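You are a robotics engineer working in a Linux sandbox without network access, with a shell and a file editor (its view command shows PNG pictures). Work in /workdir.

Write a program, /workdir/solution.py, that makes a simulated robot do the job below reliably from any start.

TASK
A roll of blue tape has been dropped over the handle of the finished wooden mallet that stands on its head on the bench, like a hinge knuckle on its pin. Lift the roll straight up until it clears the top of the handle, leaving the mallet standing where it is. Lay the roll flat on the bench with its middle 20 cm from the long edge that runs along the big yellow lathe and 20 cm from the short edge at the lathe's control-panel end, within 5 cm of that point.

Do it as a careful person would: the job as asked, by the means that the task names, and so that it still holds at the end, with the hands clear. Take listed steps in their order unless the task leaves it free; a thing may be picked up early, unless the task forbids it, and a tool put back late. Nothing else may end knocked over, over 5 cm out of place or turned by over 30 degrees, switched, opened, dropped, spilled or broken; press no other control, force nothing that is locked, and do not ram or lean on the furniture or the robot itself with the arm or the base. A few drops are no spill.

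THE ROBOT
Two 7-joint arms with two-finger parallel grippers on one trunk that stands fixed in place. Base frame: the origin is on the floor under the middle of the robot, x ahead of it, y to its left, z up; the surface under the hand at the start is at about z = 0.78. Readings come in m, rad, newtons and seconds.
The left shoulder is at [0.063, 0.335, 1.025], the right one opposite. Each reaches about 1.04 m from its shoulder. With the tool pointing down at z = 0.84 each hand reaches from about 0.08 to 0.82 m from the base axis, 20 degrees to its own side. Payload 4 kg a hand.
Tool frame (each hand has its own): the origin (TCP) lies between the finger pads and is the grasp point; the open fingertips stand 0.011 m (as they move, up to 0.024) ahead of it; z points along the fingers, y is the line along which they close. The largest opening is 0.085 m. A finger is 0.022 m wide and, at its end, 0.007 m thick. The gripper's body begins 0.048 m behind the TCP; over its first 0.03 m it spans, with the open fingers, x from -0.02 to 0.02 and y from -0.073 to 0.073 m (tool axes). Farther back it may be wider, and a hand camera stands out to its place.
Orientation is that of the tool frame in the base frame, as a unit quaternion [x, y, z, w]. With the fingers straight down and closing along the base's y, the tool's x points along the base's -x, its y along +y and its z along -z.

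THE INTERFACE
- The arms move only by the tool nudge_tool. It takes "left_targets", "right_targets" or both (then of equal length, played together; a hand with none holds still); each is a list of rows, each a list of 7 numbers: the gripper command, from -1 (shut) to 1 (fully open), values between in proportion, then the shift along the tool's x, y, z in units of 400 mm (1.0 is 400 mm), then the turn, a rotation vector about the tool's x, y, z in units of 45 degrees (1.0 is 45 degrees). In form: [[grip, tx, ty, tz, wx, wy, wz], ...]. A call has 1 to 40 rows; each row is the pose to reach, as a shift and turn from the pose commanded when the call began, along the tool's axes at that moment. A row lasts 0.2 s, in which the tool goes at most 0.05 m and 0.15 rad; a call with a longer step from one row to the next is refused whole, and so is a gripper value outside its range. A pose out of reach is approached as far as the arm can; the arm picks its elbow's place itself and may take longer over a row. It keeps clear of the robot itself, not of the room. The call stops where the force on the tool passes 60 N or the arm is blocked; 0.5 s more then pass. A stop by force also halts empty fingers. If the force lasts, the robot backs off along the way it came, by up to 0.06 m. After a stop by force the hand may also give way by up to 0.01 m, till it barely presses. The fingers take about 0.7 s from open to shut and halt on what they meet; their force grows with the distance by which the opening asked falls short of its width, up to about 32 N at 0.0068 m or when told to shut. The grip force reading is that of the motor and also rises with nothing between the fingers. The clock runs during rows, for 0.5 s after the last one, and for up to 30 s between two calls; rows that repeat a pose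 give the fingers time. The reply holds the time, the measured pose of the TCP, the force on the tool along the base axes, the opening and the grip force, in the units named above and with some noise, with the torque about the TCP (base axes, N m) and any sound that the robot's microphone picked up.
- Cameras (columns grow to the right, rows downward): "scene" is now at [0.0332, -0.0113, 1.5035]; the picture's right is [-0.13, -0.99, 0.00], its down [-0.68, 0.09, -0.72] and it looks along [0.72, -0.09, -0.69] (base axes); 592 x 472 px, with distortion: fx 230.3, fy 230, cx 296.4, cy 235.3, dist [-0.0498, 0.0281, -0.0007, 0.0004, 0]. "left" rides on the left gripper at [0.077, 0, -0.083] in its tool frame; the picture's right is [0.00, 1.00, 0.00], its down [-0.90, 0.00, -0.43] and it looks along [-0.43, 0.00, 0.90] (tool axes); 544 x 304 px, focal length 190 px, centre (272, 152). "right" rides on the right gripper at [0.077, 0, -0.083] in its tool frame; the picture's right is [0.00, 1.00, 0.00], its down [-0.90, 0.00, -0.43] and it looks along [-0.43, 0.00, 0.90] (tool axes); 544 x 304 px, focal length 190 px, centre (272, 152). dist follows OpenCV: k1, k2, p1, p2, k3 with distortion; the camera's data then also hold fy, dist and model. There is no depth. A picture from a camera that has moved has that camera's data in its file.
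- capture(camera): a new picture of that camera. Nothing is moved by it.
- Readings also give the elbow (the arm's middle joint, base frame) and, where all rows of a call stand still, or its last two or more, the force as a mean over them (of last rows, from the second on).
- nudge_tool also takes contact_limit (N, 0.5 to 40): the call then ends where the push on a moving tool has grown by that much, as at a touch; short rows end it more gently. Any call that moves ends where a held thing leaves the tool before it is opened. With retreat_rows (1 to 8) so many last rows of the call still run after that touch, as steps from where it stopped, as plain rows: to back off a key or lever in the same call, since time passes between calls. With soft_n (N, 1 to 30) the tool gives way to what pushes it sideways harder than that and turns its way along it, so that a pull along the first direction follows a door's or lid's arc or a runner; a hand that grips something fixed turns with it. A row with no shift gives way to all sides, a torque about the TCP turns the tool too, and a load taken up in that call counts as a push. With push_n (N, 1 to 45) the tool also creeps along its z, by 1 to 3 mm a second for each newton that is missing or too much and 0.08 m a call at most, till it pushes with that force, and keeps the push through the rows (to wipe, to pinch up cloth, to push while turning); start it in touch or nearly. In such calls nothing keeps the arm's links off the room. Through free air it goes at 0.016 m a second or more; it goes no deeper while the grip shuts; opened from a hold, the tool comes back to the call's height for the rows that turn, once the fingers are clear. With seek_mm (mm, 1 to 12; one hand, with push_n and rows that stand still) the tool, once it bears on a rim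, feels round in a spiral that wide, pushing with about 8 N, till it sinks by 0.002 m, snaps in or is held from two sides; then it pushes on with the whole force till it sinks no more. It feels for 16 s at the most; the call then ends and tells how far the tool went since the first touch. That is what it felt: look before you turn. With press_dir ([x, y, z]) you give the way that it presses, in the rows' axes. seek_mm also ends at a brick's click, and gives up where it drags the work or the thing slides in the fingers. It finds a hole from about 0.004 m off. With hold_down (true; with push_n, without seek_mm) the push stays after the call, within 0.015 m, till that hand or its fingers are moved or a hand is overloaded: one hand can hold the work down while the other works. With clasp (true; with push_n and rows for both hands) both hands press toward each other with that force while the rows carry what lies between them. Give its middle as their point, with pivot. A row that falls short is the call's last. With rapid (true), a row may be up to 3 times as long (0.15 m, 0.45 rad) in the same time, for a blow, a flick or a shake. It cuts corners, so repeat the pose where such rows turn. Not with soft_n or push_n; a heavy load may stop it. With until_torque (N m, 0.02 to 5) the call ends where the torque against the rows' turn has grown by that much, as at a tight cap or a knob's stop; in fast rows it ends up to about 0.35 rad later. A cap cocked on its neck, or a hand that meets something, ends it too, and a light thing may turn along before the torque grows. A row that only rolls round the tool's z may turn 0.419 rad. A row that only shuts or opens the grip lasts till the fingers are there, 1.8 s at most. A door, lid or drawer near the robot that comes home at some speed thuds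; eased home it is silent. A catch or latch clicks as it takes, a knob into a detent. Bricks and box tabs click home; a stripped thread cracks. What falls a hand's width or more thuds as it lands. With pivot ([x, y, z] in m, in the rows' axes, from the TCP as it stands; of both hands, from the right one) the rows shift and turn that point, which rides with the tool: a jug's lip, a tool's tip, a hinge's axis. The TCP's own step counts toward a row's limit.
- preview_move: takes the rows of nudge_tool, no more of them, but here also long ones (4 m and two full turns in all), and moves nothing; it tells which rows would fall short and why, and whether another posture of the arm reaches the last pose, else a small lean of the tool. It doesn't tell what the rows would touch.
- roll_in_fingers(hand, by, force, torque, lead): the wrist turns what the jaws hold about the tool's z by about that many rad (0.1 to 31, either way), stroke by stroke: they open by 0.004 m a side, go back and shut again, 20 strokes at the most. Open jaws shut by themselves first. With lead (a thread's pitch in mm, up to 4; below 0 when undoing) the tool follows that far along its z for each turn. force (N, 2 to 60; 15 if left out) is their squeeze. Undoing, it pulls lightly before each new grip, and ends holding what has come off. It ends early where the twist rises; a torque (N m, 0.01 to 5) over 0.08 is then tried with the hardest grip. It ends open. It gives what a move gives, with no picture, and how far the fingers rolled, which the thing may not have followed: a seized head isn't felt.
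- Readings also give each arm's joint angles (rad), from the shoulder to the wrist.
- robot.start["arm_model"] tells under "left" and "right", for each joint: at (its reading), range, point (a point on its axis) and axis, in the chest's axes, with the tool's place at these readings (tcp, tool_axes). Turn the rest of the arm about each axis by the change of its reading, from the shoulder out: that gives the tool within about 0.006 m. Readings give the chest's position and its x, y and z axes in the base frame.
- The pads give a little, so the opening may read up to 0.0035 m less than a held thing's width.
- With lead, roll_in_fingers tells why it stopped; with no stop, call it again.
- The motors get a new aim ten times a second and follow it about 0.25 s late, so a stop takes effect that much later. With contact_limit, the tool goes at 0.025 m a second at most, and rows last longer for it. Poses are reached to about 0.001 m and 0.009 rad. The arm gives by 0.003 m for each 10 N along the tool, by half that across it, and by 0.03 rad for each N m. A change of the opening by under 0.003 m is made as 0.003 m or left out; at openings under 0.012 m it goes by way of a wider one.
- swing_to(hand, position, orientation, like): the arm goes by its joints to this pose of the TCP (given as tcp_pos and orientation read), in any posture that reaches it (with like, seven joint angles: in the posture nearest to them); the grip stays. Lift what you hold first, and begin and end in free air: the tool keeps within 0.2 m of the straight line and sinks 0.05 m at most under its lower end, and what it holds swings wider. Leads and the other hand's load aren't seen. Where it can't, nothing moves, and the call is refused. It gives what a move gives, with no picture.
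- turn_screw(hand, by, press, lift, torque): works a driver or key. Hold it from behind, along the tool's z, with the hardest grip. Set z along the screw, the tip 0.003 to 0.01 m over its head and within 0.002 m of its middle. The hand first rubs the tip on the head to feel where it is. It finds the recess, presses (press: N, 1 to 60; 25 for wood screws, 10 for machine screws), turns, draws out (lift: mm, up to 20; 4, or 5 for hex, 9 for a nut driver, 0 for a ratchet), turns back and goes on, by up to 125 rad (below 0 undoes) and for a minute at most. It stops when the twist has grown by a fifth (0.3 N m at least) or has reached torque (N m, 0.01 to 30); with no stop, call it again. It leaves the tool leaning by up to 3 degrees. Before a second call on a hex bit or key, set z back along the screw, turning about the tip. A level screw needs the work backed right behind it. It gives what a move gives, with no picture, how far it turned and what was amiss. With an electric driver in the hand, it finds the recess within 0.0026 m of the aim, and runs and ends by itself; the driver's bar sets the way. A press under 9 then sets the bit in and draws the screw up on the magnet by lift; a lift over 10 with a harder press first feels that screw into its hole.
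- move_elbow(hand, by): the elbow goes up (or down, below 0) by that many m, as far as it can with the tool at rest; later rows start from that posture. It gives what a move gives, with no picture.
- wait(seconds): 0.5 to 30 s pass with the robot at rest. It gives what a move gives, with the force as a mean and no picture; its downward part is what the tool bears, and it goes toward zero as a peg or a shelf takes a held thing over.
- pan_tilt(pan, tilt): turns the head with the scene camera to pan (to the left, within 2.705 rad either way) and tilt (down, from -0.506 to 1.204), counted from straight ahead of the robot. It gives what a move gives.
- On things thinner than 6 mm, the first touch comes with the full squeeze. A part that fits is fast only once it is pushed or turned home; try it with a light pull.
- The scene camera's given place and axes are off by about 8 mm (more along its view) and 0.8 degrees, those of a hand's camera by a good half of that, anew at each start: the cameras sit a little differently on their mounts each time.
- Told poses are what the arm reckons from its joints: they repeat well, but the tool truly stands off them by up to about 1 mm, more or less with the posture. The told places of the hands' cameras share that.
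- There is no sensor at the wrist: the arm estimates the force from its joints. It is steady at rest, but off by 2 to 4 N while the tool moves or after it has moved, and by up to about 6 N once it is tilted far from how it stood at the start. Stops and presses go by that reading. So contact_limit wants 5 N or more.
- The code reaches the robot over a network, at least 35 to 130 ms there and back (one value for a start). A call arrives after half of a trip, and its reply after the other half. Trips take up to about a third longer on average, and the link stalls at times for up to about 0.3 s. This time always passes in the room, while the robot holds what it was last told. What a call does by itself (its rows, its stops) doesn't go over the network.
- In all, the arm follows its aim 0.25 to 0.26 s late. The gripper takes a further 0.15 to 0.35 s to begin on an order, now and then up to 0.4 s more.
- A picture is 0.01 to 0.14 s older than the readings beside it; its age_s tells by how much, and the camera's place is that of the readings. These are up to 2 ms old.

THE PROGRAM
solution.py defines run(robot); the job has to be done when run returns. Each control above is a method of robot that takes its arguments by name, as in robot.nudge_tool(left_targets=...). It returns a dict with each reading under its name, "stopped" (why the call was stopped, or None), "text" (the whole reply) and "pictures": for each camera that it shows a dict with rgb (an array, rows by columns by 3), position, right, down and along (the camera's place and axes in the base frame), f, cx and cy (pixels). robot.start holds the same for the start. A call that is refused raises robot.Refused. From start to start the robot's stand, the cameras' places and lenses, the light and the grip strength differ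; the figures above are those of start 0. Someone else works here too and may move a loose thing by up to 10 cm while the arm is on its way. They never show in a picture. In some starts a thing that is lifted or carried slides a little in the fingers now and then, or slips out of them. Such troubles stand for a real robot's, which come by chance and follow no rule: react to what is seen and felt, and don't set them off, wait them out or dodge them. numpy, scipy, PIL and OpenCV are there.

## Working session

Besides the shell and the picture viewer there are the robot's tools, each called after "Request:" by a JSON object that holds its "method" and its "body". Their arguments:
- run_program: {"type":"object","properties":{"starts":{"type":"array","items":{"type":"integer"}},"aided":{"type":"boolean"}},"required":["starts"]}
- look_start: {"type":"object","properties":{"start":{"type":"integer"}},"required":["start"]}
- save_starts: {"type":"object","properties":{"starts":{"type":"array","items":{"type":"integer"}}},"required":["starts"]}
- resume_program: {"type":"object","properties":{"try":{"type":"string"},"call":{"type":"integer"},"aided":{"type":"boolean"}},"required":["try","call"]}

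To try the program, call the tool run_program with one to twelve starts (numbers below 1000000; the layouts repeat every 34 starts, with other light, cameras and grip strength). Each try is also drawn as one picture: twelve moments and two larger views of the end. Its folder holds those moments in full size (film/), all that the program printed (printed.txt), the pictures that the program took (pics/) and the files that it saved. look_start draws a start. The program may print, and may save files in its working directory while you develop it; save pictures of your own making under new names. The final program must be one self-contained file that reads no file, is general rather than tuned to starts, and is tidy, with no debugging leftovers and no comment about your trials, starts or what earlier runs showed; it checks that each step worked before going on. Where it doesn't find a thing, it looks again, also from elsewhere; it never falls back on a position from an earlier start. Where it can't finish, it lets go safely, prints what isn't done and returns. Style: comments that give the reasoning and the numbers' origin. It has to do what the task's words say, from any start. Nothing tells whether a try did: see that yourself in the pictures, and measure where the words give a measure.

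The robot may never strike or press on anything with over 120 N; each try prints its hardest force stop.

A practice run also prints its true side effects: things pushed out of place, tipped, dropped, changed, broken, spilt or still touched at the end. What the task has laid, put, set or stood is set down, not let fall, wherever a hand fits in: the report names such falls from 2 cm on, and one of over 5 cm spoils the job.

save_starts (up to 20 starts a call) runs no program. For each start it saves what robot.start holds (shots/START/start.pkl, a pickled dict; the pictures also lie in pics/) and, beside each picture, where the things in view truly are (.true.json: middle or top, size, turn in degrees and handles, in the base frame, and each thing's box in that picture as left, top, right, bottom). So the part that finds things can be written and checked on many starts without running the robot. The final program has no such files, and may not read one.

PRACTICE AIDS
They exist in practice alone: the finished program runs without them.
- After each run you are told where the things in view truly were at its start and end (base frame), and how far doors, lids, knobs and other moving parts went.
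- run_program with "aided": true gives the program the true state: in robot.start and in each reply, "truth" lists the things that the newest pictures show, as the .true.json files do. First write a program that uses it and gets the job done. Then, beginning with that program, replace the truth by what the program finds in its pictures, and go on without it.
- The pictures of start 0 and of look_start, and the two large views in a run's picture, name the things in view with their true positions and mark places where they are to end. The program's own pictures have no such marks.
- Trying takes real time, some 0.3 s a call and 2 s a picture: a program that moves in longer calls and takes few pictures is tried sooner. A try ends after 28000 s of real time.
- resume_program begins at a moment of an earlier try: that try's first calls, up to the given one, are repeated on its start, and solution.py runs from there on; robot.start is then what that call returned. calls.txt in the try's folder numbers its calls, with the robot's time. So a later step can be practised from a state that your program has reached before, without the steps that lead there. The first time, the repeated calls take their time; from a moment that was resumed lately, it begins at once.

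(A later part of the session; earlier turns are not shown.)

View /workdir/pics/z0.png

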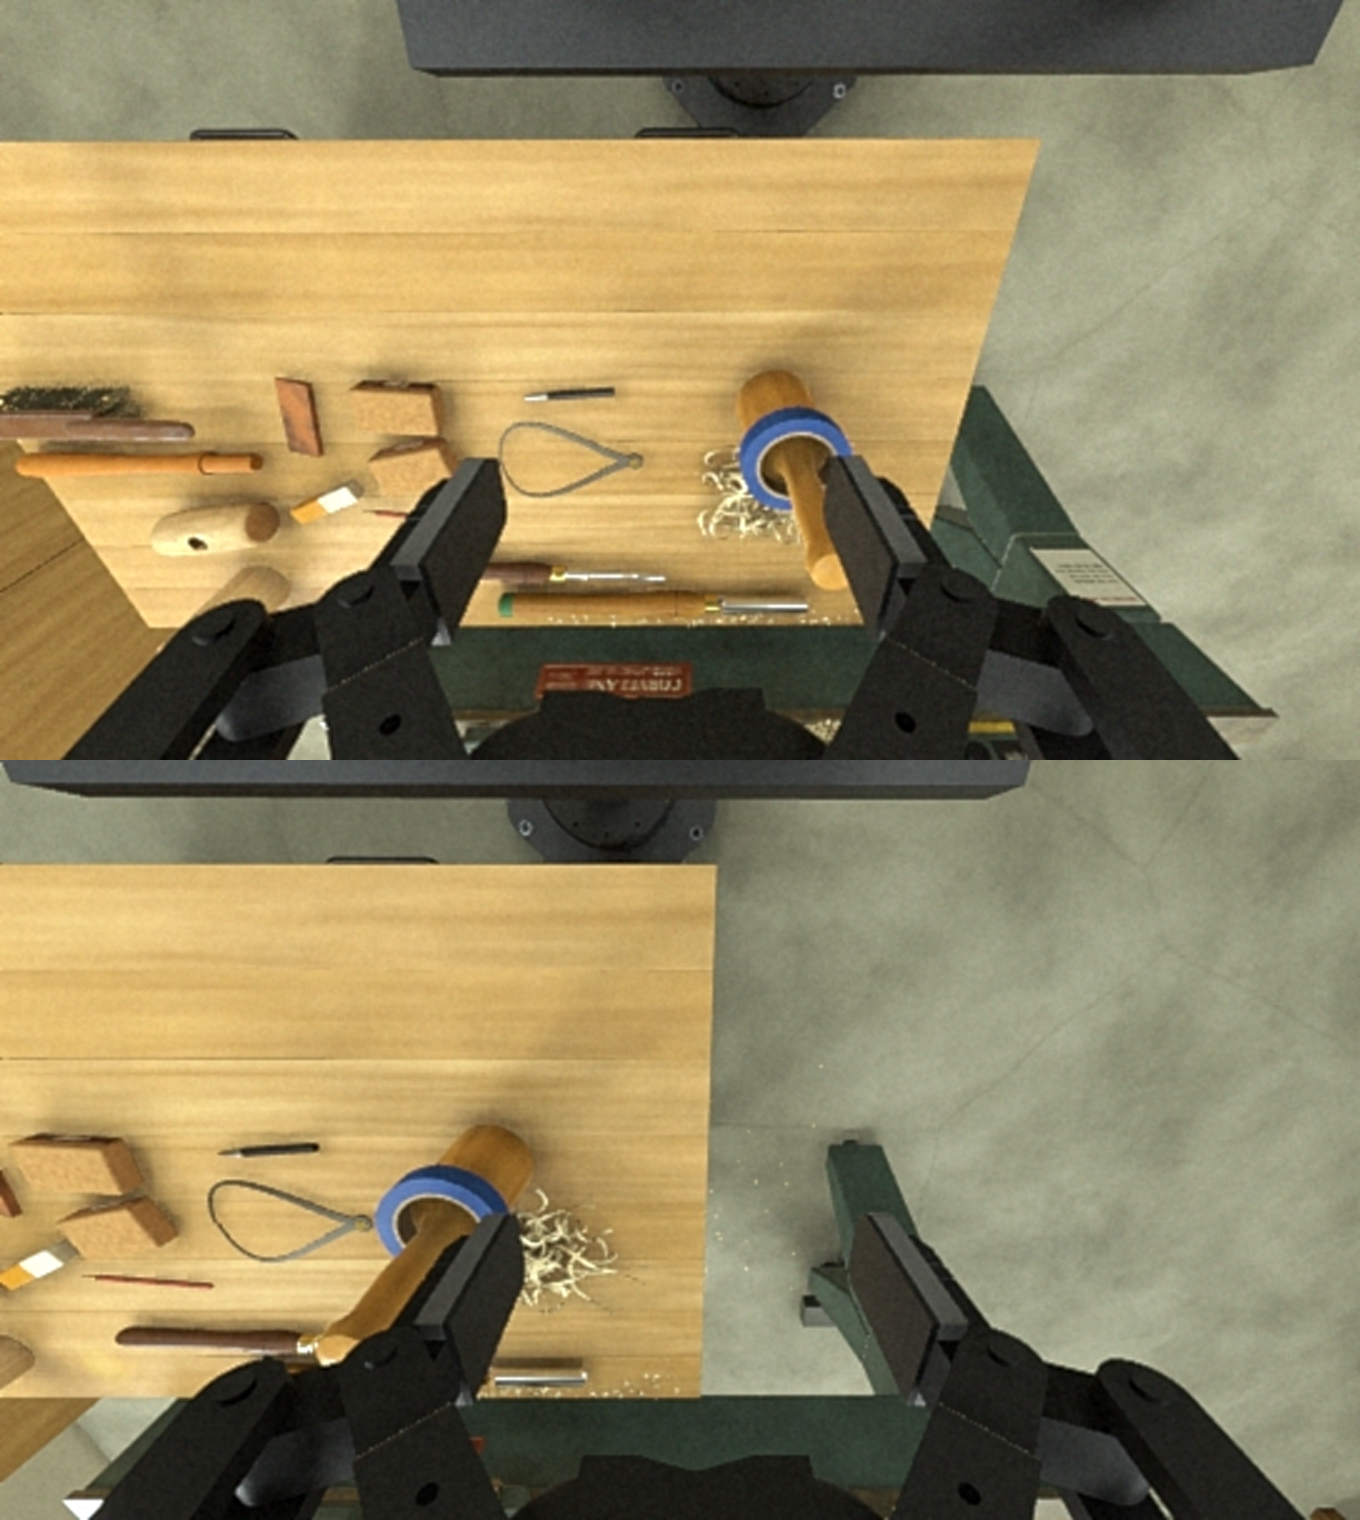

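View /workdir/pics/z1.png

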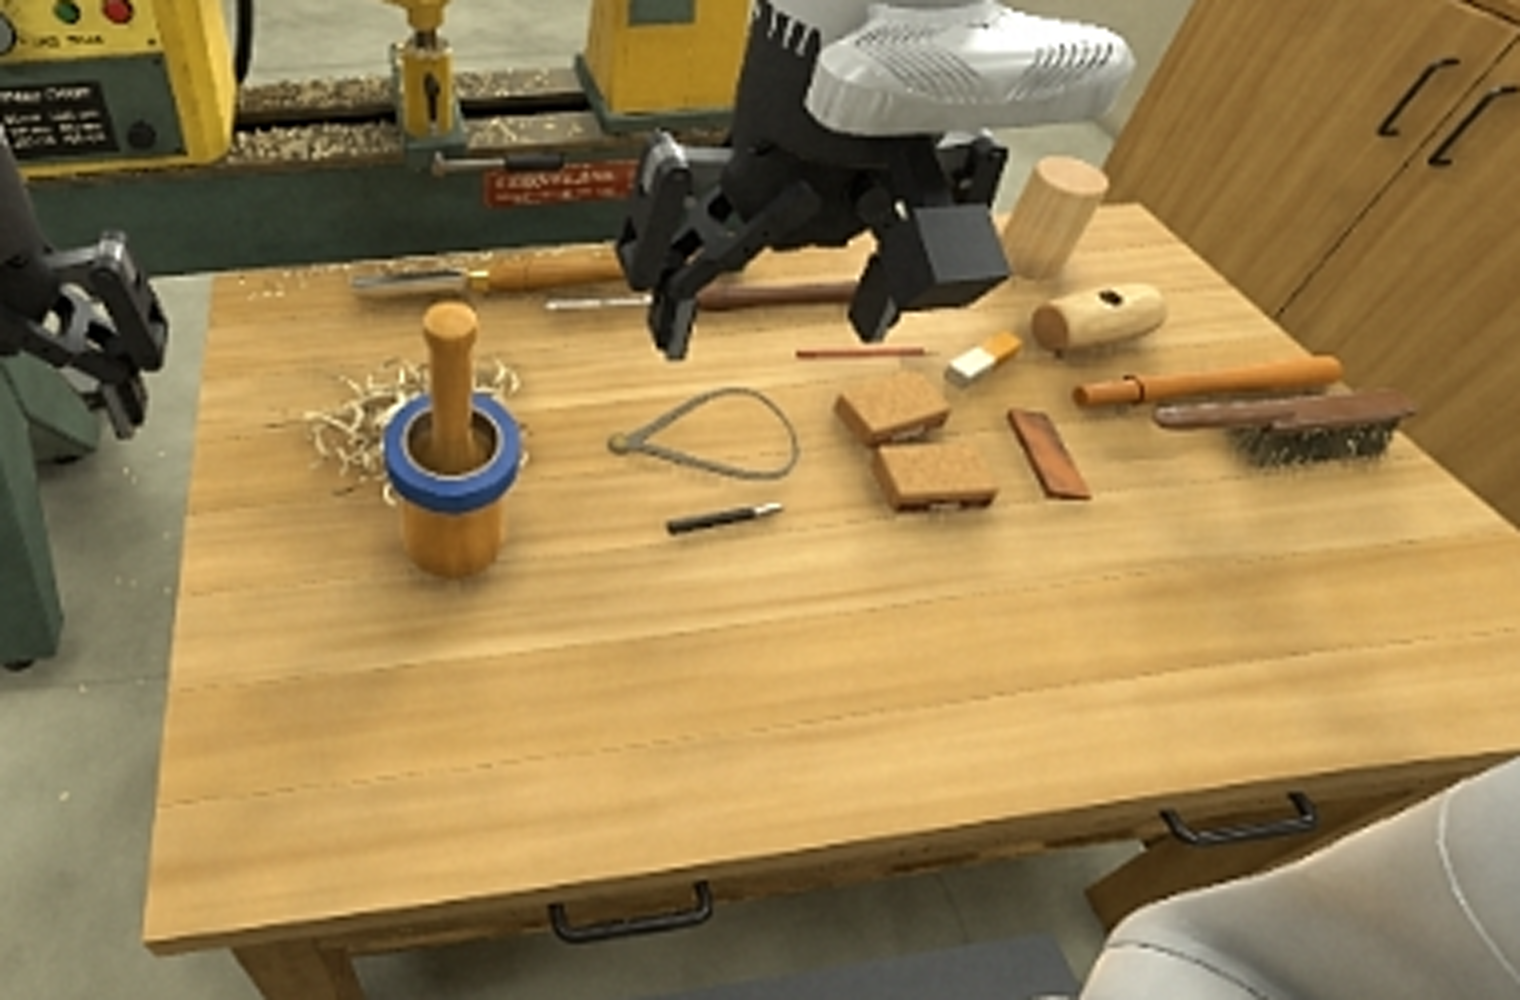

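```bash
cd /workdir; cat > lib_motion.py <<'E'
import numpy as np, cv2, pickle
from scipy.spatial.transform import Rotation as Rot

def frame(z, y):
    z=np.array(z,float); z/=np.linalg.norm(z)
    y=np.array(y,float); y-=z*(y@z); y/=np.linalg.norm(y)
    return np.column_stack([np.cross(y,z),y,z])

class Bot:
    def __init__(s, robot):
        s.r=robot; s.last=robot.start; s.grip={'left':1.0,'right':1.0}; s.n=0
    def pose(s,h):
        return np.array(s.last[h+'_tcp_pos'],float), Rot.from_quat(s.last[h+'_orientation']).as_matrix()
    def rows(s,h,way,step=0.04,turn=0.12,grip=None):
        p0,R0=s.pose(h); g=s.grip[h] if grip is None else grip
        out=[]; pa,Ra=p0,R0
        for pb,Rb in way:
            pb=np.array(pb,float)
            rv=Rot.from_matrix(Ra.T@Rb).as_rotvec()
            n=max(1,int(np.ceil(max(np.linalg.norm(pb-pa)/step,np.linalg.norm(rv)/turn))))
            for i in range(1,n+1):
                p=pa+(pb-pa)*i/n; R=Ra@Rot.from_rotvec(rv*i/n).as_matrix()
                out.append([g]+list(R0.T@(p-p0)/0.4)+list(Rot.from_matrix(R0.T@R).as_rotvec()/(np.pi/4)))
            pa,Ra=pb,Rb
        return [[float(v) for v in r] for r in out]
    def move(s,h,p,R,step=0.04,turn=0.12,grip=None,**kw):
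        if grip is not None: s.grip[h]=grip
        while True:
            rows=s.rows(h,[(p,R)],step,turn)
            s.last=s.r.nudge_tool(**{h+'_targets':rows[:40]},**kw)
            if len(rows)<=40 or s.last['stopped']: break
        q,Q=s.pose(h)
        print('move',h,np.round(p,4),'err',np.round(q-p,4),round(Rot.from_matrix(Q.T@R).magnitude(),3),s.last['stopped'],'F',s.last[h+'_wrist_force'],'w',s.last[h+'_width'],'pics',list(s.last.get('pictures',{})))
        return s.last
    def shot(s,cam,name=None):
        r=s.r.capture(camera=cam)
        pic=r['pictures'][cam]
        if name: pickle.dump(dict(pic=pic,read={k:v for k,v in s.last.items() if k!='pictures'},truth=r.get('truth')),open(name+'.pkl','wb'))
        return pic
CAM=np.array([0.077,0,-0.083])
def look_pose(eye,target,right):
    """tool pose that puts the hand camera at eye looking at target"""
    a=np.array(target,float)-eye; a/=np.linalg.norm(a)
    r=np.array(right,float); r-=a*(r@a); r/=np.linalg.norm(r)
    d=np.cross(a,r)
    C=np.column_stack([r,d,a]); Ct=np.column_stack([[0,1,0],[-0.9028,0,-0.43],[-0.43,0,0.9028]])
    R=C@Ct.T; R=Rot.from_matrix(R).as_matrix()
    return np.array(eye)-R@CAM,R
E
cat lib_motion.py > solution.py; cat >> solution.py <<'E'
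def run(robot):
    b=Bot(robot)
    print(robot.start.get('truth'))
    M=np.array([0.53,-0.07,0.91])
    # right hand: side view of the mallet, camera on the lower side not possible; use tool horizontal, camera above
    for k,(p,z) in enumerate([((0.36,-0.20,1.05),(0.6,0.45,-0.66)),((0.40,-0.19,0.93),(0.7,0.65,-0.2)),((0.42,-0.18,0.87),(0.7,0.7,-0.0))]):
        z=np.array(z); y=np.cross([0,0,1],z)
        R=frame(z,y)
        print(R)
        rows=b.rows('right',[(np.array(p),R)])
        print(robot.preview_move(right_targets=rows)['text'])
        r=b.move('right',np.array(p),R)
        if k==0: print(r['text'])
        b.shot('right',f'side{k}')
    b.shot('scene','scene')
    b.shot('left','left')
E
python -c "
import numpy as np,sys
sys.path.insert(0,'.')
from lib_motion import *
z=np.array([.7,.7,0]);print(frame(z,np.cross([0,0,1],z)))
z=np.array([.01,0,-1]);print(frame(z,np.cross([0,0,1],z)))
"
```

```text
[[ 0.         -0.70710678  0.70710678]
 [ 0.          0.70710678  0.70710678]
 [-1.          0.          0.        ]]
[[-0.99995   -0.         0.0099995]
 [ 0.         1.         0.       ]
 [-0.0099995  0.        -0.99995  ]]
```

```bash
cd /workdir; cat lib_motion.py > solution.py; cat >> solution.py <<'E'
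def run(robot):
    b=Bot(robot)
    print(robot.start.get('truth'))
    M=np.array([0.53,-0.07,0.91])
    u=np.array([0.8,0.6,0])
    right=np.cross([0,0,1],u)
    for k,(d,ez,tz) in enumerate([(0.2,1.20,0.92),(0.22,1.05,0.95),(0.22,0.91,0.91),(0.19,0.895,0.89)]):
        eye=np.array([M[0],M[1],ez])-u*d
        p,R=look_pose(eye,[M[0],M[1],tz],right)
        print(p,R)
        rows=b.rows('right',[(np.array(p),R)])
        print(robot.preview_move(right_targets=rows)['text'])
        r=b.move('right',np.array(p),R)
        if k==0: print(r['text'])
        b.shot('right',f'side{k}')
    b.shot('scene','scene')
    b.move('left',np.array([0.66,0.06,1.15]),frame([0,0,-1],[0,1,0]))
    b.shot('left','left')
E
```

```text
(no output)
```

Request:
{"method": "run_program", "body": {"starts": [0], "aided": true}}

```text
start 0: the program ran to its end; ended at 10 s after 15 calls; force stops 0; side effects: none; picture: runs/004_start0/film.png
truly, at the start (base frame, m): masking tape middle [0.53, -0.07, 0.91], turned -90.0 degrees; turning bench top [0.71, -0.445, 0.78], turned -90.0 degrees; finished carving mallet middle [0.53, -0.07, 0.92], turned -90.0 degrees
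truly, at the end (base frame, m): masking tape middle [0.53, -0.07, 0.91], turned -90.0 degrees; turning bench top [0.71, -0.445, 0.78], turned -90.0 degrees; finished carving mallet middle [0.53, -0.07, 0.92], turned -90.0 degrees; centre punch middle [0.517, -0.328, 0.786], turned -86.0 degrees; caliper leg middle [0.596, -0.312, 0.784], turned to 0.0 degrees (shut 0.0, open 45.0); left bench drawer middle [0.438, -0.178, 0.651], slid to 0.0 (shut 0.0, open 0.34); outside calipers middle [0.645, -0.336, 0.781], turned -90.0 degrees
truly, parts that move: caliper leg turns from 0 (shut) to 45 (open) degrees: 0 at the start, 0 to 0 on the way, 0 at the end; left bench drawer slides from 0 (shut) to 340 (open) mm: 0 at the start, 0 to 0 on the way, 0 at the end
 [-1.74841009e-01  6.93889390e-18 -9.84596680e-01]]
every row is in reach
move right [ 0.4423 -0.1358  1.1317] err [0.0001 0.0009 0.0004] 0.002 None F [0.7, 0.7, -1.0] w 0.0853 pics []
time_s: 3.0
left_tcp_pos: [0.3454, 0.1483, 1.185]
left_orientation: [0.0, 1.0, 0.0, -0.001]
left_wrist_force: [-0.4, 0.4, -0.6]
left_wrist_torque: [0.01, -0.05, 0.01]
left_width: 0.0853
left_finger_force: 0.1
left_joint angles: [0.508, 0.07, -0.061, 1.342, 0.005, 1.731, 2.573]
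left_elbow: [0.0881, 0.3211, 1.445]
right_tcp_pos: [0.4424, -0.1349, 1.1321]
right_orientation: [-0.314, 0.945, 0.028, 0.083]
right_wrist_force: [0.7, 0.7, -1.0]
right_wrist_torque: [-0.03, -0.06, -0.27]
right_width: 0.0853
right_finger_force: 0.0
right_joint angles: [-0.367, 0.304, -1.122, 1.412, 0.288, 1.419, 3.053]
right_elbow: [0.1692, -0.3819, 1.428]
right joints allow a turn about the tool's z of: [6.283, -0.698]
chest position: [-0.0, 0.0002, 1.0249]
chest axes: [[1.0, 0.0, 0.0], [0.0, 1.0, -0.0001], [0.0, 0.0001, 1.0]]
head pan, tilt: [-0.126, 0.763]
[ 0.44388659 -0.13458505  1.03608507] [[-6.12047069e-01 -6.00000000e-01  5.15168308e-01]
 [-4.59035302e-01  8.00000000e-01  3.86376231e-01]
 [-6.43960385e-01 -2.77555756e-17 -7.65058836e-01]]
every row is in reach
move right [ 0.4439 -0.1346  1.0361] err [ 0.0001 -0.0007 -0.0004] 0.001 None F [2.3, 1.1, -1.2] w 0.0853 pics []
[ 0.44043617 -0.13717287  0.94382648] [[-0.34400897 -0.6         0.72225884]
 [-0.25800673  0.8         0.54169413]
 [-0.90282355  0.         -0.43001121]]
right hand would fall short: row 3, 4 (row 3: joint 4, 7 at its end (1 is at the shoulder); short by 0.018 m and 0.087 rad; no clear posture reaches the last pose from here; it does with the tool turned by [-0.157, 0.209, 0.0] rad about the base axes)
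move right [ 0.4404 -0.1372  0.9438] err [0.0024 0.001  0.0404] 0.189 None F [0.5, 0.3, -1.4] w 0.0853 pics []
[ 0.46511815 -0.11866139  0.92597246] [[-0.36289015 -0.6         0.71295914]
 [-0.27216761  0.8         0.53471936]
 [-0.89119893  0.         -0.45361269]]
right hand would fall short: row 1, 2 (row 1: joint 4, 7 at its end (1 is at the shoulder); short by 0.03 m and 0.087 rad; no clear posture reaches the last pose from here; it does with the tool turned by [-0.157, 0.209, 0.0] rad about the base axes)
move right [ 0.4651 -0.1187  0.926 ] err [-0.0202 -0.0169  0.0569] 0.16 None F [-0.1, 0.9, -0.8] w 0.0853 pics []
move left [0.66 0.06 1.15] err [-0.078   0.0225  0.0079] 0.005 None F [-2.0, 2.1, 3.5] w 0.0853 pics []
```

```bash
cd /workdir; ls runs/004_start0 runs/004_start0/*/; cat runs/004_start0/calls.txt; tail -5 runs/004_start0/printed.txt;  head -5 runs/004_start0/printed.txt; python -c "
import cv2,numpy as np,pickle
ims=[cv2.resize(pickle.load(open(f'runs/004_start0/{n}.pkl','rb'))['pic']['rgb'][:,:,::-1],None,fx=2,fy=2,interpolation=cv2.INTER_CUBIC) for n in ['side0','side1','side2','left']]
cv2.imwrite('pics/z0.png',np.vstack([np.hstack(ims[:2]),np.hstack(ims[2:])]))
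"
```

```text
runs/004_start0:
calls.txt
film
film.png
left.pkl
pics
printed.txt
scene.pkl
side0.pkl
side1.pkl
side2.pkl
side3.pkl
solution.py

runs/004_start0/film/:
00_0s.png
01_0s.png
02_7s.png
03_7s.png
04_7s.png
05_7s.png
06_8s.png
07_8s.png
08_8s.png
09_8s.png
10_10s.png
11_10s.png

runs/004_start0/pics/:
000_left.json
000_left.png
000_right.json
000_right.png
000_scene.json
000_scene.png
003_right.json
003_right.png
006_right.json
006_right.png
010_right.json
010_right.png
013_right.json
013_right.png
014_scene.json
014_scene.png
016_left.json
016_left.png
1 0.1 s preview_move
2 3.0 s nudge_tool
3 3.0 s capture
4 3.1 s preview_move
5 4.8 s nudge_tool
6 4.9 s capture
7 5.0 s preview_move
8 6.9 s nudge_tool
9 7.0 s capture
10 7.1 s preview_move
11 7.9 s nudge_tool
12 7.9 s capture
13 8.0 s capture
14 10.2 s nudge_tool
15 10.2 s capture
 [-0.27216761  0.8         0.53471936]
 [-0.89119893  0.         -0.45361269]]
right hand would fall short: row 1, 2 (row 1: joint 4, 7 at its end (1 is at the shoulder); short by 0.03 m and 0.087 rad; no clear posture reaches the last pose from here; it does with the tool turned by [-0.157, 0.209, 0.0] rad about the base axes)
move right [ 0.4651 -0.1187  0.926 ] err [-0.0202 -0.0169  0.0569] 0.16 None F [-0.1, 0.9, -0.8] w 0.0853 pics []
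move left [0.66 0.06 1.15] err [-0.078   0.0225  0.0079] 0.005 None F [-2.0, 2.1, 3.5] w 0.0853 pics []
[{'name': 'masking tape', 'centre': [0.53, -0.07, 0.91], 'size': [0.112, 0.112, 0.025], 'yaw': -90.0, 'tilt': 0, 'foot_top_z': [0.898, 0.923]}, {'name': 'turning bench', 'top': [0.71, -0.445, 0.78], 'size': [1.2, 0.44], 'yaw': -90.0}, {'name': 'finished carving mallet', 'centre': [0.53, -0.07, 0.92], 'size': [0.094, 0.094, 0.281], 'yaw': -90.0, 'tilt': 0, 'foot_top_z': [0.78, 1.061]}]
[ 0.4422606  -0.13580455  1.13174123] [[-7.87677344e-01 -6.00000000e-01  1.39872807e-01]
 [-5.90758008e-01  8.00000000e-01  1.04904605e-01]
 [-1.74841009e-01  6.93889390e-18 -9.84596680e-01]]
every row is in reach
```

View /workdir/pics/z0.png

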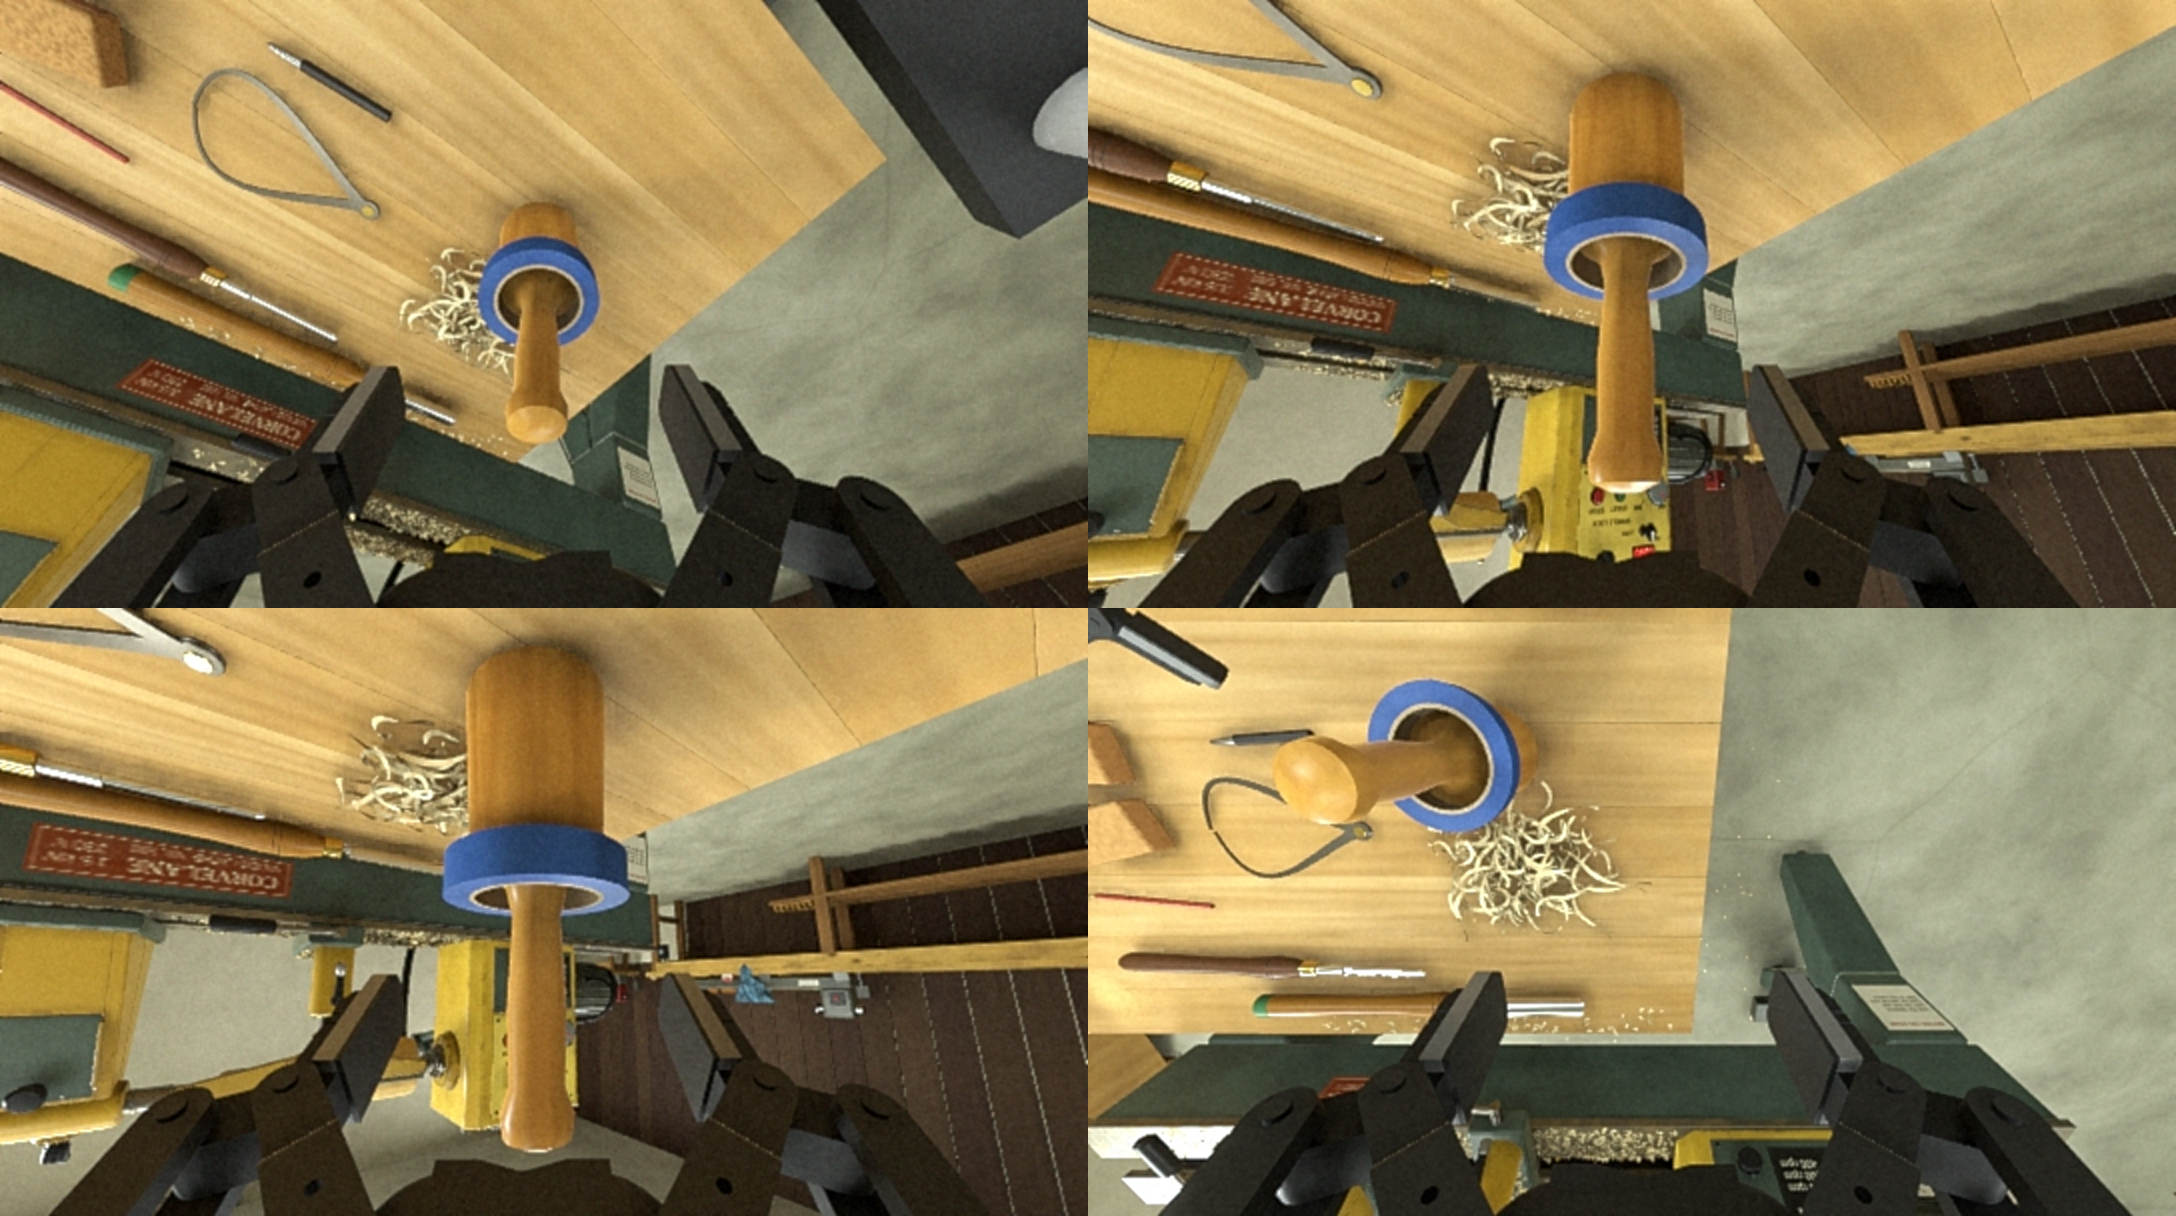

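View /workdir/runs/004_start0/film.png

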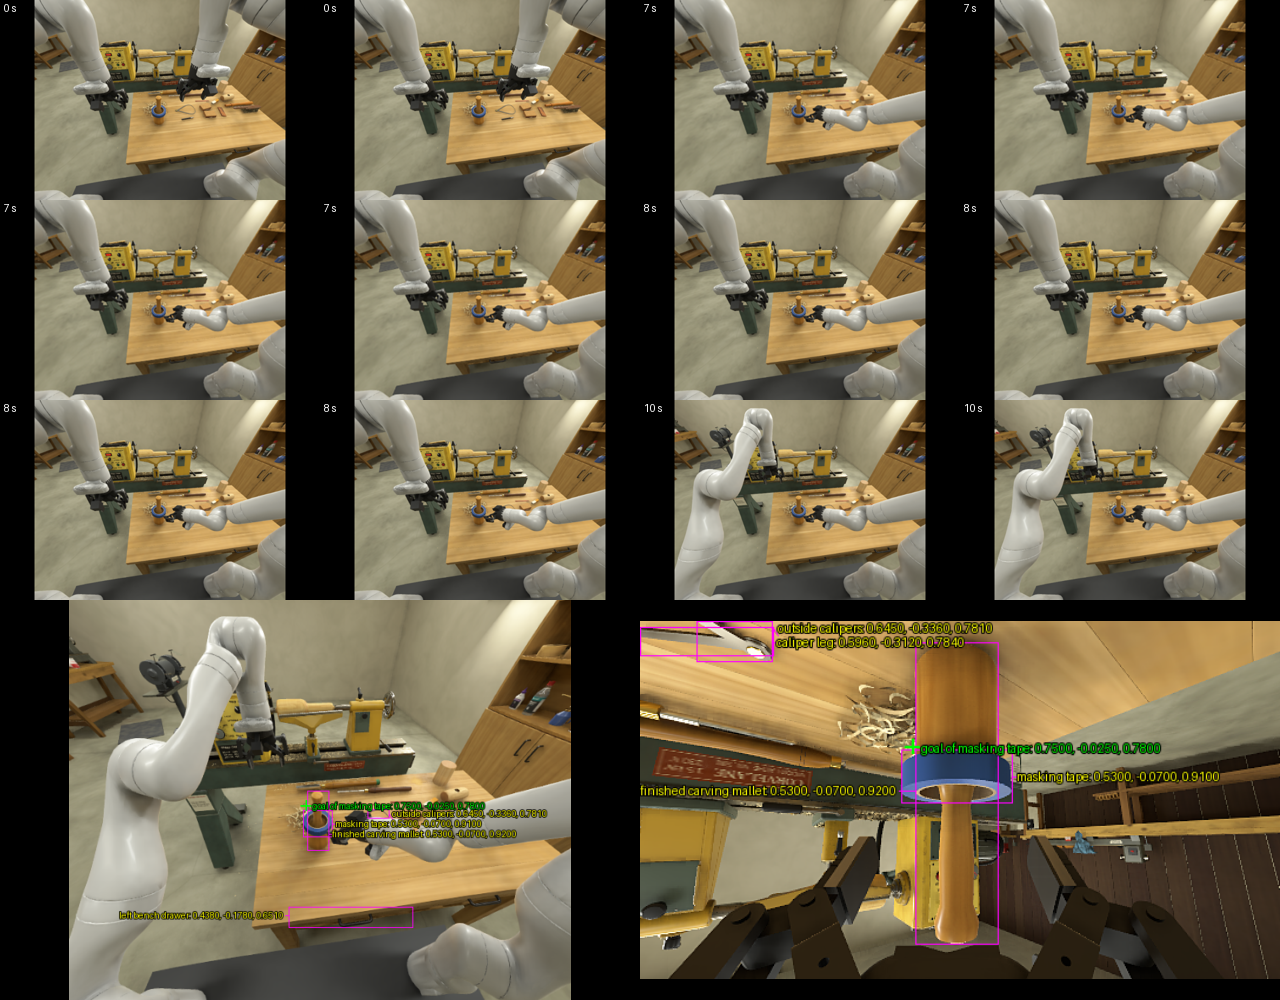

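```bash
cd /workdir; cat > geo.py <<'E'
import numpy as np,cv2,pickle
def project(pic,P):
    P=np.asarray(P,float); d=P-pic['position']
    z=d@pic['along']; x=d@pic['right']/z; y=d@pic['down']/z
    if 'dist' in pic:
        k1,k2,p1,p2,k3=pic['dist']; r2=x*x+y*y; k=1+k1*r2+k2*r2**2+k3*r2**3
        x,y=x*k+2*p1*x*y+p2*(r2+2*x*x), y*k+p1*(r2+2*y*y)+2*p2*x*y
    return np.stack([pic['cx']+pic['f']*x,pic['cy']+pic.get('fy',pic['f'])*y],-1),z
def rect(pic,o,u,v,nu,nv,res):
    a,b=np.meshgrid(np.arange(nu)*res,np.arange(nv)*res)
    P=np.array(o)+a[...,None]*np.array(u)+b[...,None]*np.array(v)
    q,z=project(pic,P); q[z<=0]=-10
    return cv2.remap(np.ascontiguousarray(pic['rgb']),(q[...,0]-.5).astype('f4'),(q[...,1]-.5).astype('f4'),cv2.INTER_CUBIC)
E
python -c "
from geo import *
L=lambda n:pickle.load(open(f'runs/004_start0/{n}.pkl','rb'))['pic']
p=L('left')
im=rect(p,[1.0,0.25,0.78],[0,-1,0],[-1,0,0],700,600,0.001)[:,:,::-1].copy()
for x in np.arange(0.4,1.01,0.05):
    r=int(round((1-x)*1000)); cv2.line(im,(0,r),(12,r),(0,0,255),1); cv2.putText(im,'%.2f'%x,(14,r+4),0,0.4,(0,0,255))
for y in np.arange(-0.45,0.26,0.05):
    c=int(round((0.25-y)*1000)); cv2.line(im,(c,0),(c,12),(0,0,255),1); cv2.putText(im,'%.2f'%y,(c-15,24),0,0.4,(0,0,255))
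cv2.circle(im,(275,250),56,(255,0,0),1); cv2.circle(im,(275,250),50,(0,255,0),1)
cv2.imwrite('pics/z0.png',cv2.resize(im,None,fx=2,fy=2))
ims=[]
for n in ['side1','side2','side3']:
    p=L(n); M=np.array([0.53,-0.07,0]); u=M-p['position']; u[2]=0; u/=np.linalg.norm(u); r=np.cross(u,[0,0,1])
    im=rect(p,M+[0,0,1.08]-r*0.075,r,[0,0,-1],600,1280,0.00025)[:,:,::-1].copy()
    for z in np.arange(0.78,1.08,0.02):
        q=int(round((1.08-z)*4000)); cv2.line(im,(0,q),(12,q),(0,0,255),1); cv2.putText(im,'%.2f'%z,(14,q+4),0,0.5,(0,0,255))
    for d in [-0.02,-0.015,0,0.015,0.02]:
        c=int(300+d*4000); cv2.line(im,(c,0),(c,1280),(0,255,0),1)
    ims.append(im)
cv2.imwrite('pics/z1.png',np.hstack(ims))
"
```

```text
(no output)
```

View /workdir/pics/z0.png

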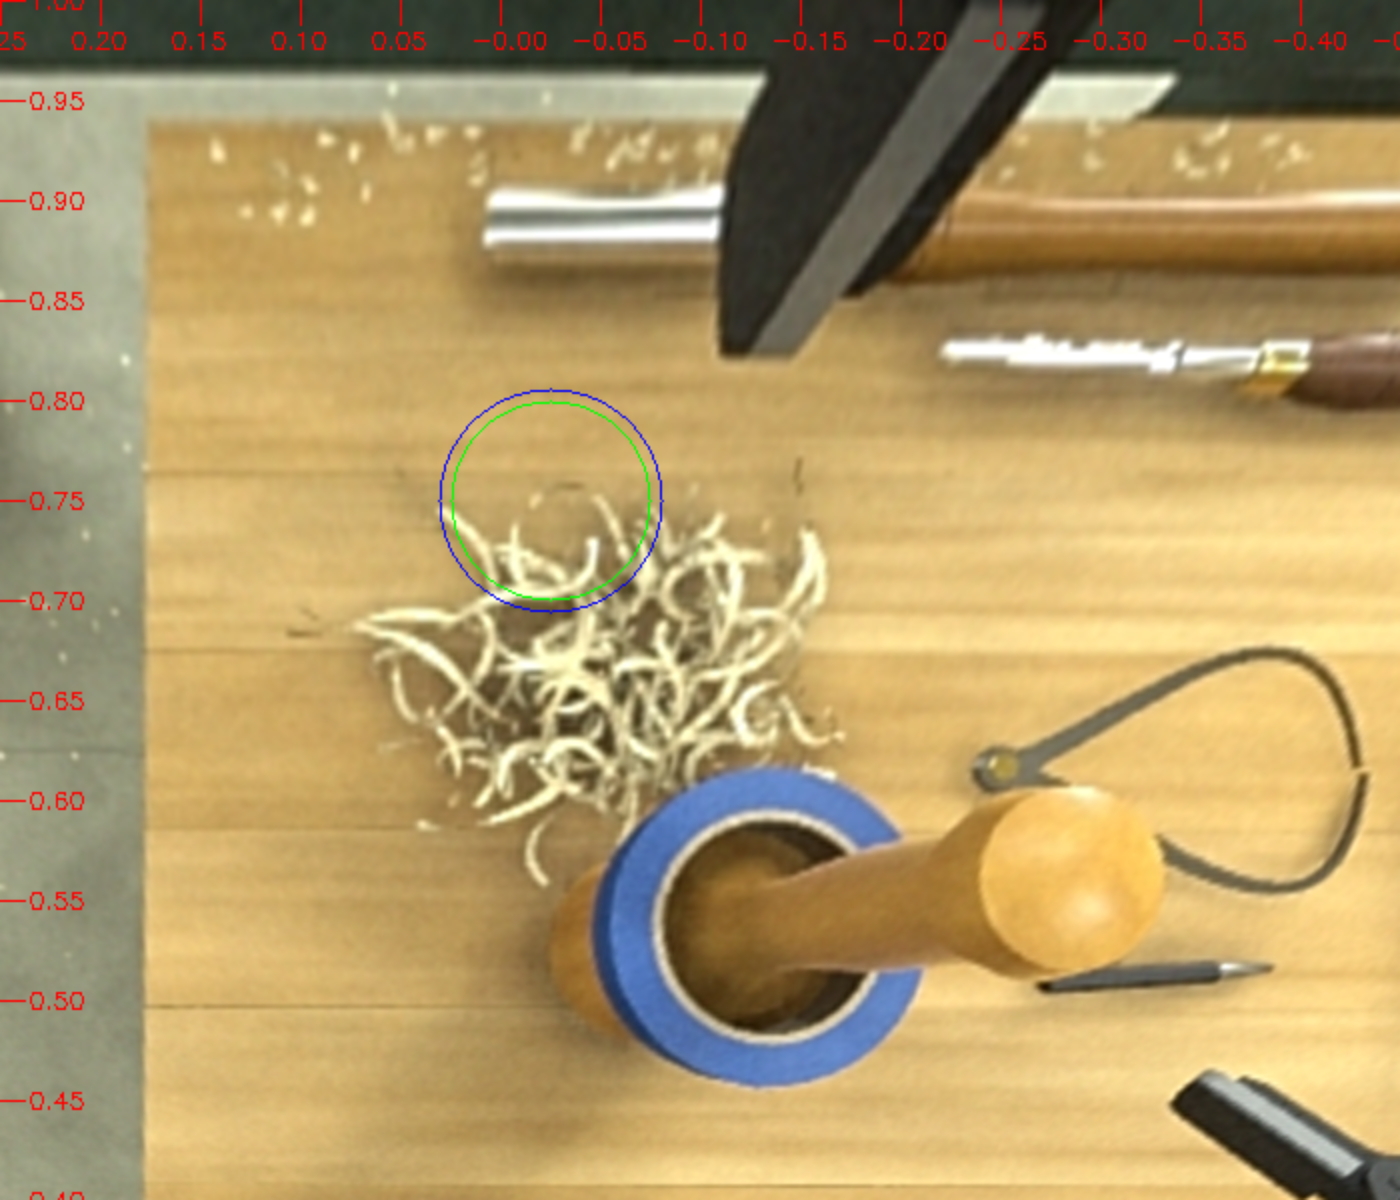

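View /workdir/pics/z1.png

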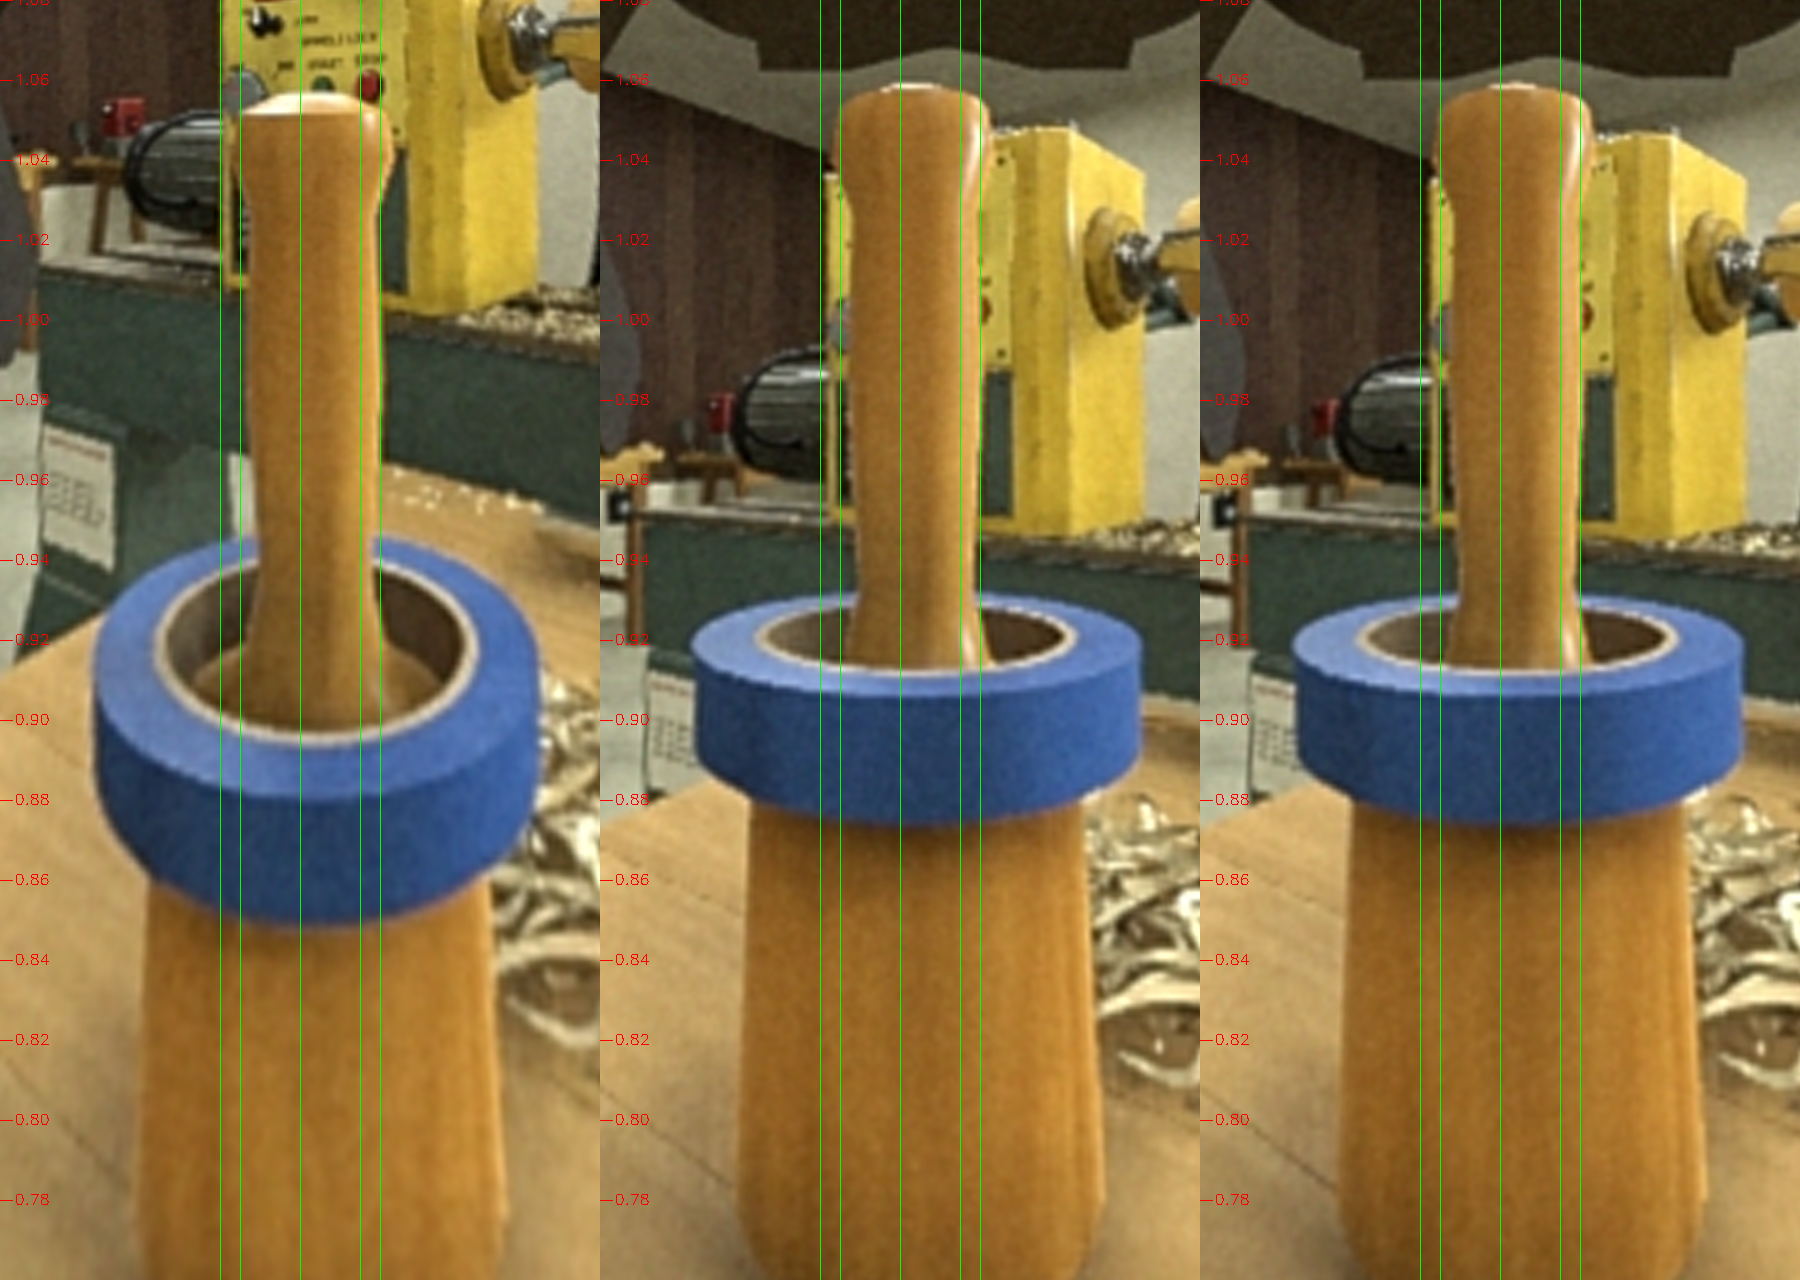

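```bash
cd /workdir; cat lib_motion.py > solution.py; cat >> solution.py <<'E'
def run(robot):
    b=Bot(robot)
    # right hand hangs with its fingers closing along x so that the left camera sees it broadside
    p=np.array([0.36,-0.10,1.02]); R=frame([0,0,-1],[1,0,0])
    b.move('right',p,R)
    print(b.last['text'])
    q,Q=look_pose(np.array([0.36,0.16,1.10]),[0.36,-0.10,1.08],[1,0,0])
    b.move('left',q,Q)
    print(b.last['text'])
    for g in (1,-0.3,-0.55,-1):
        b.move('right',p,R,grip=g); b.last=robot.wait(seconds=1)
        b.shot('left',f'g{g}'); b.shot('right',f'own{g}')
    b.move('right',p,R,grip=-0.3)
    b.move('right',p,frame([0,0,-1],[0,1,0])); b.last=robot.wait(seconds=1)
    b.shot('left','edge')
E
```

```text
(no output)
```

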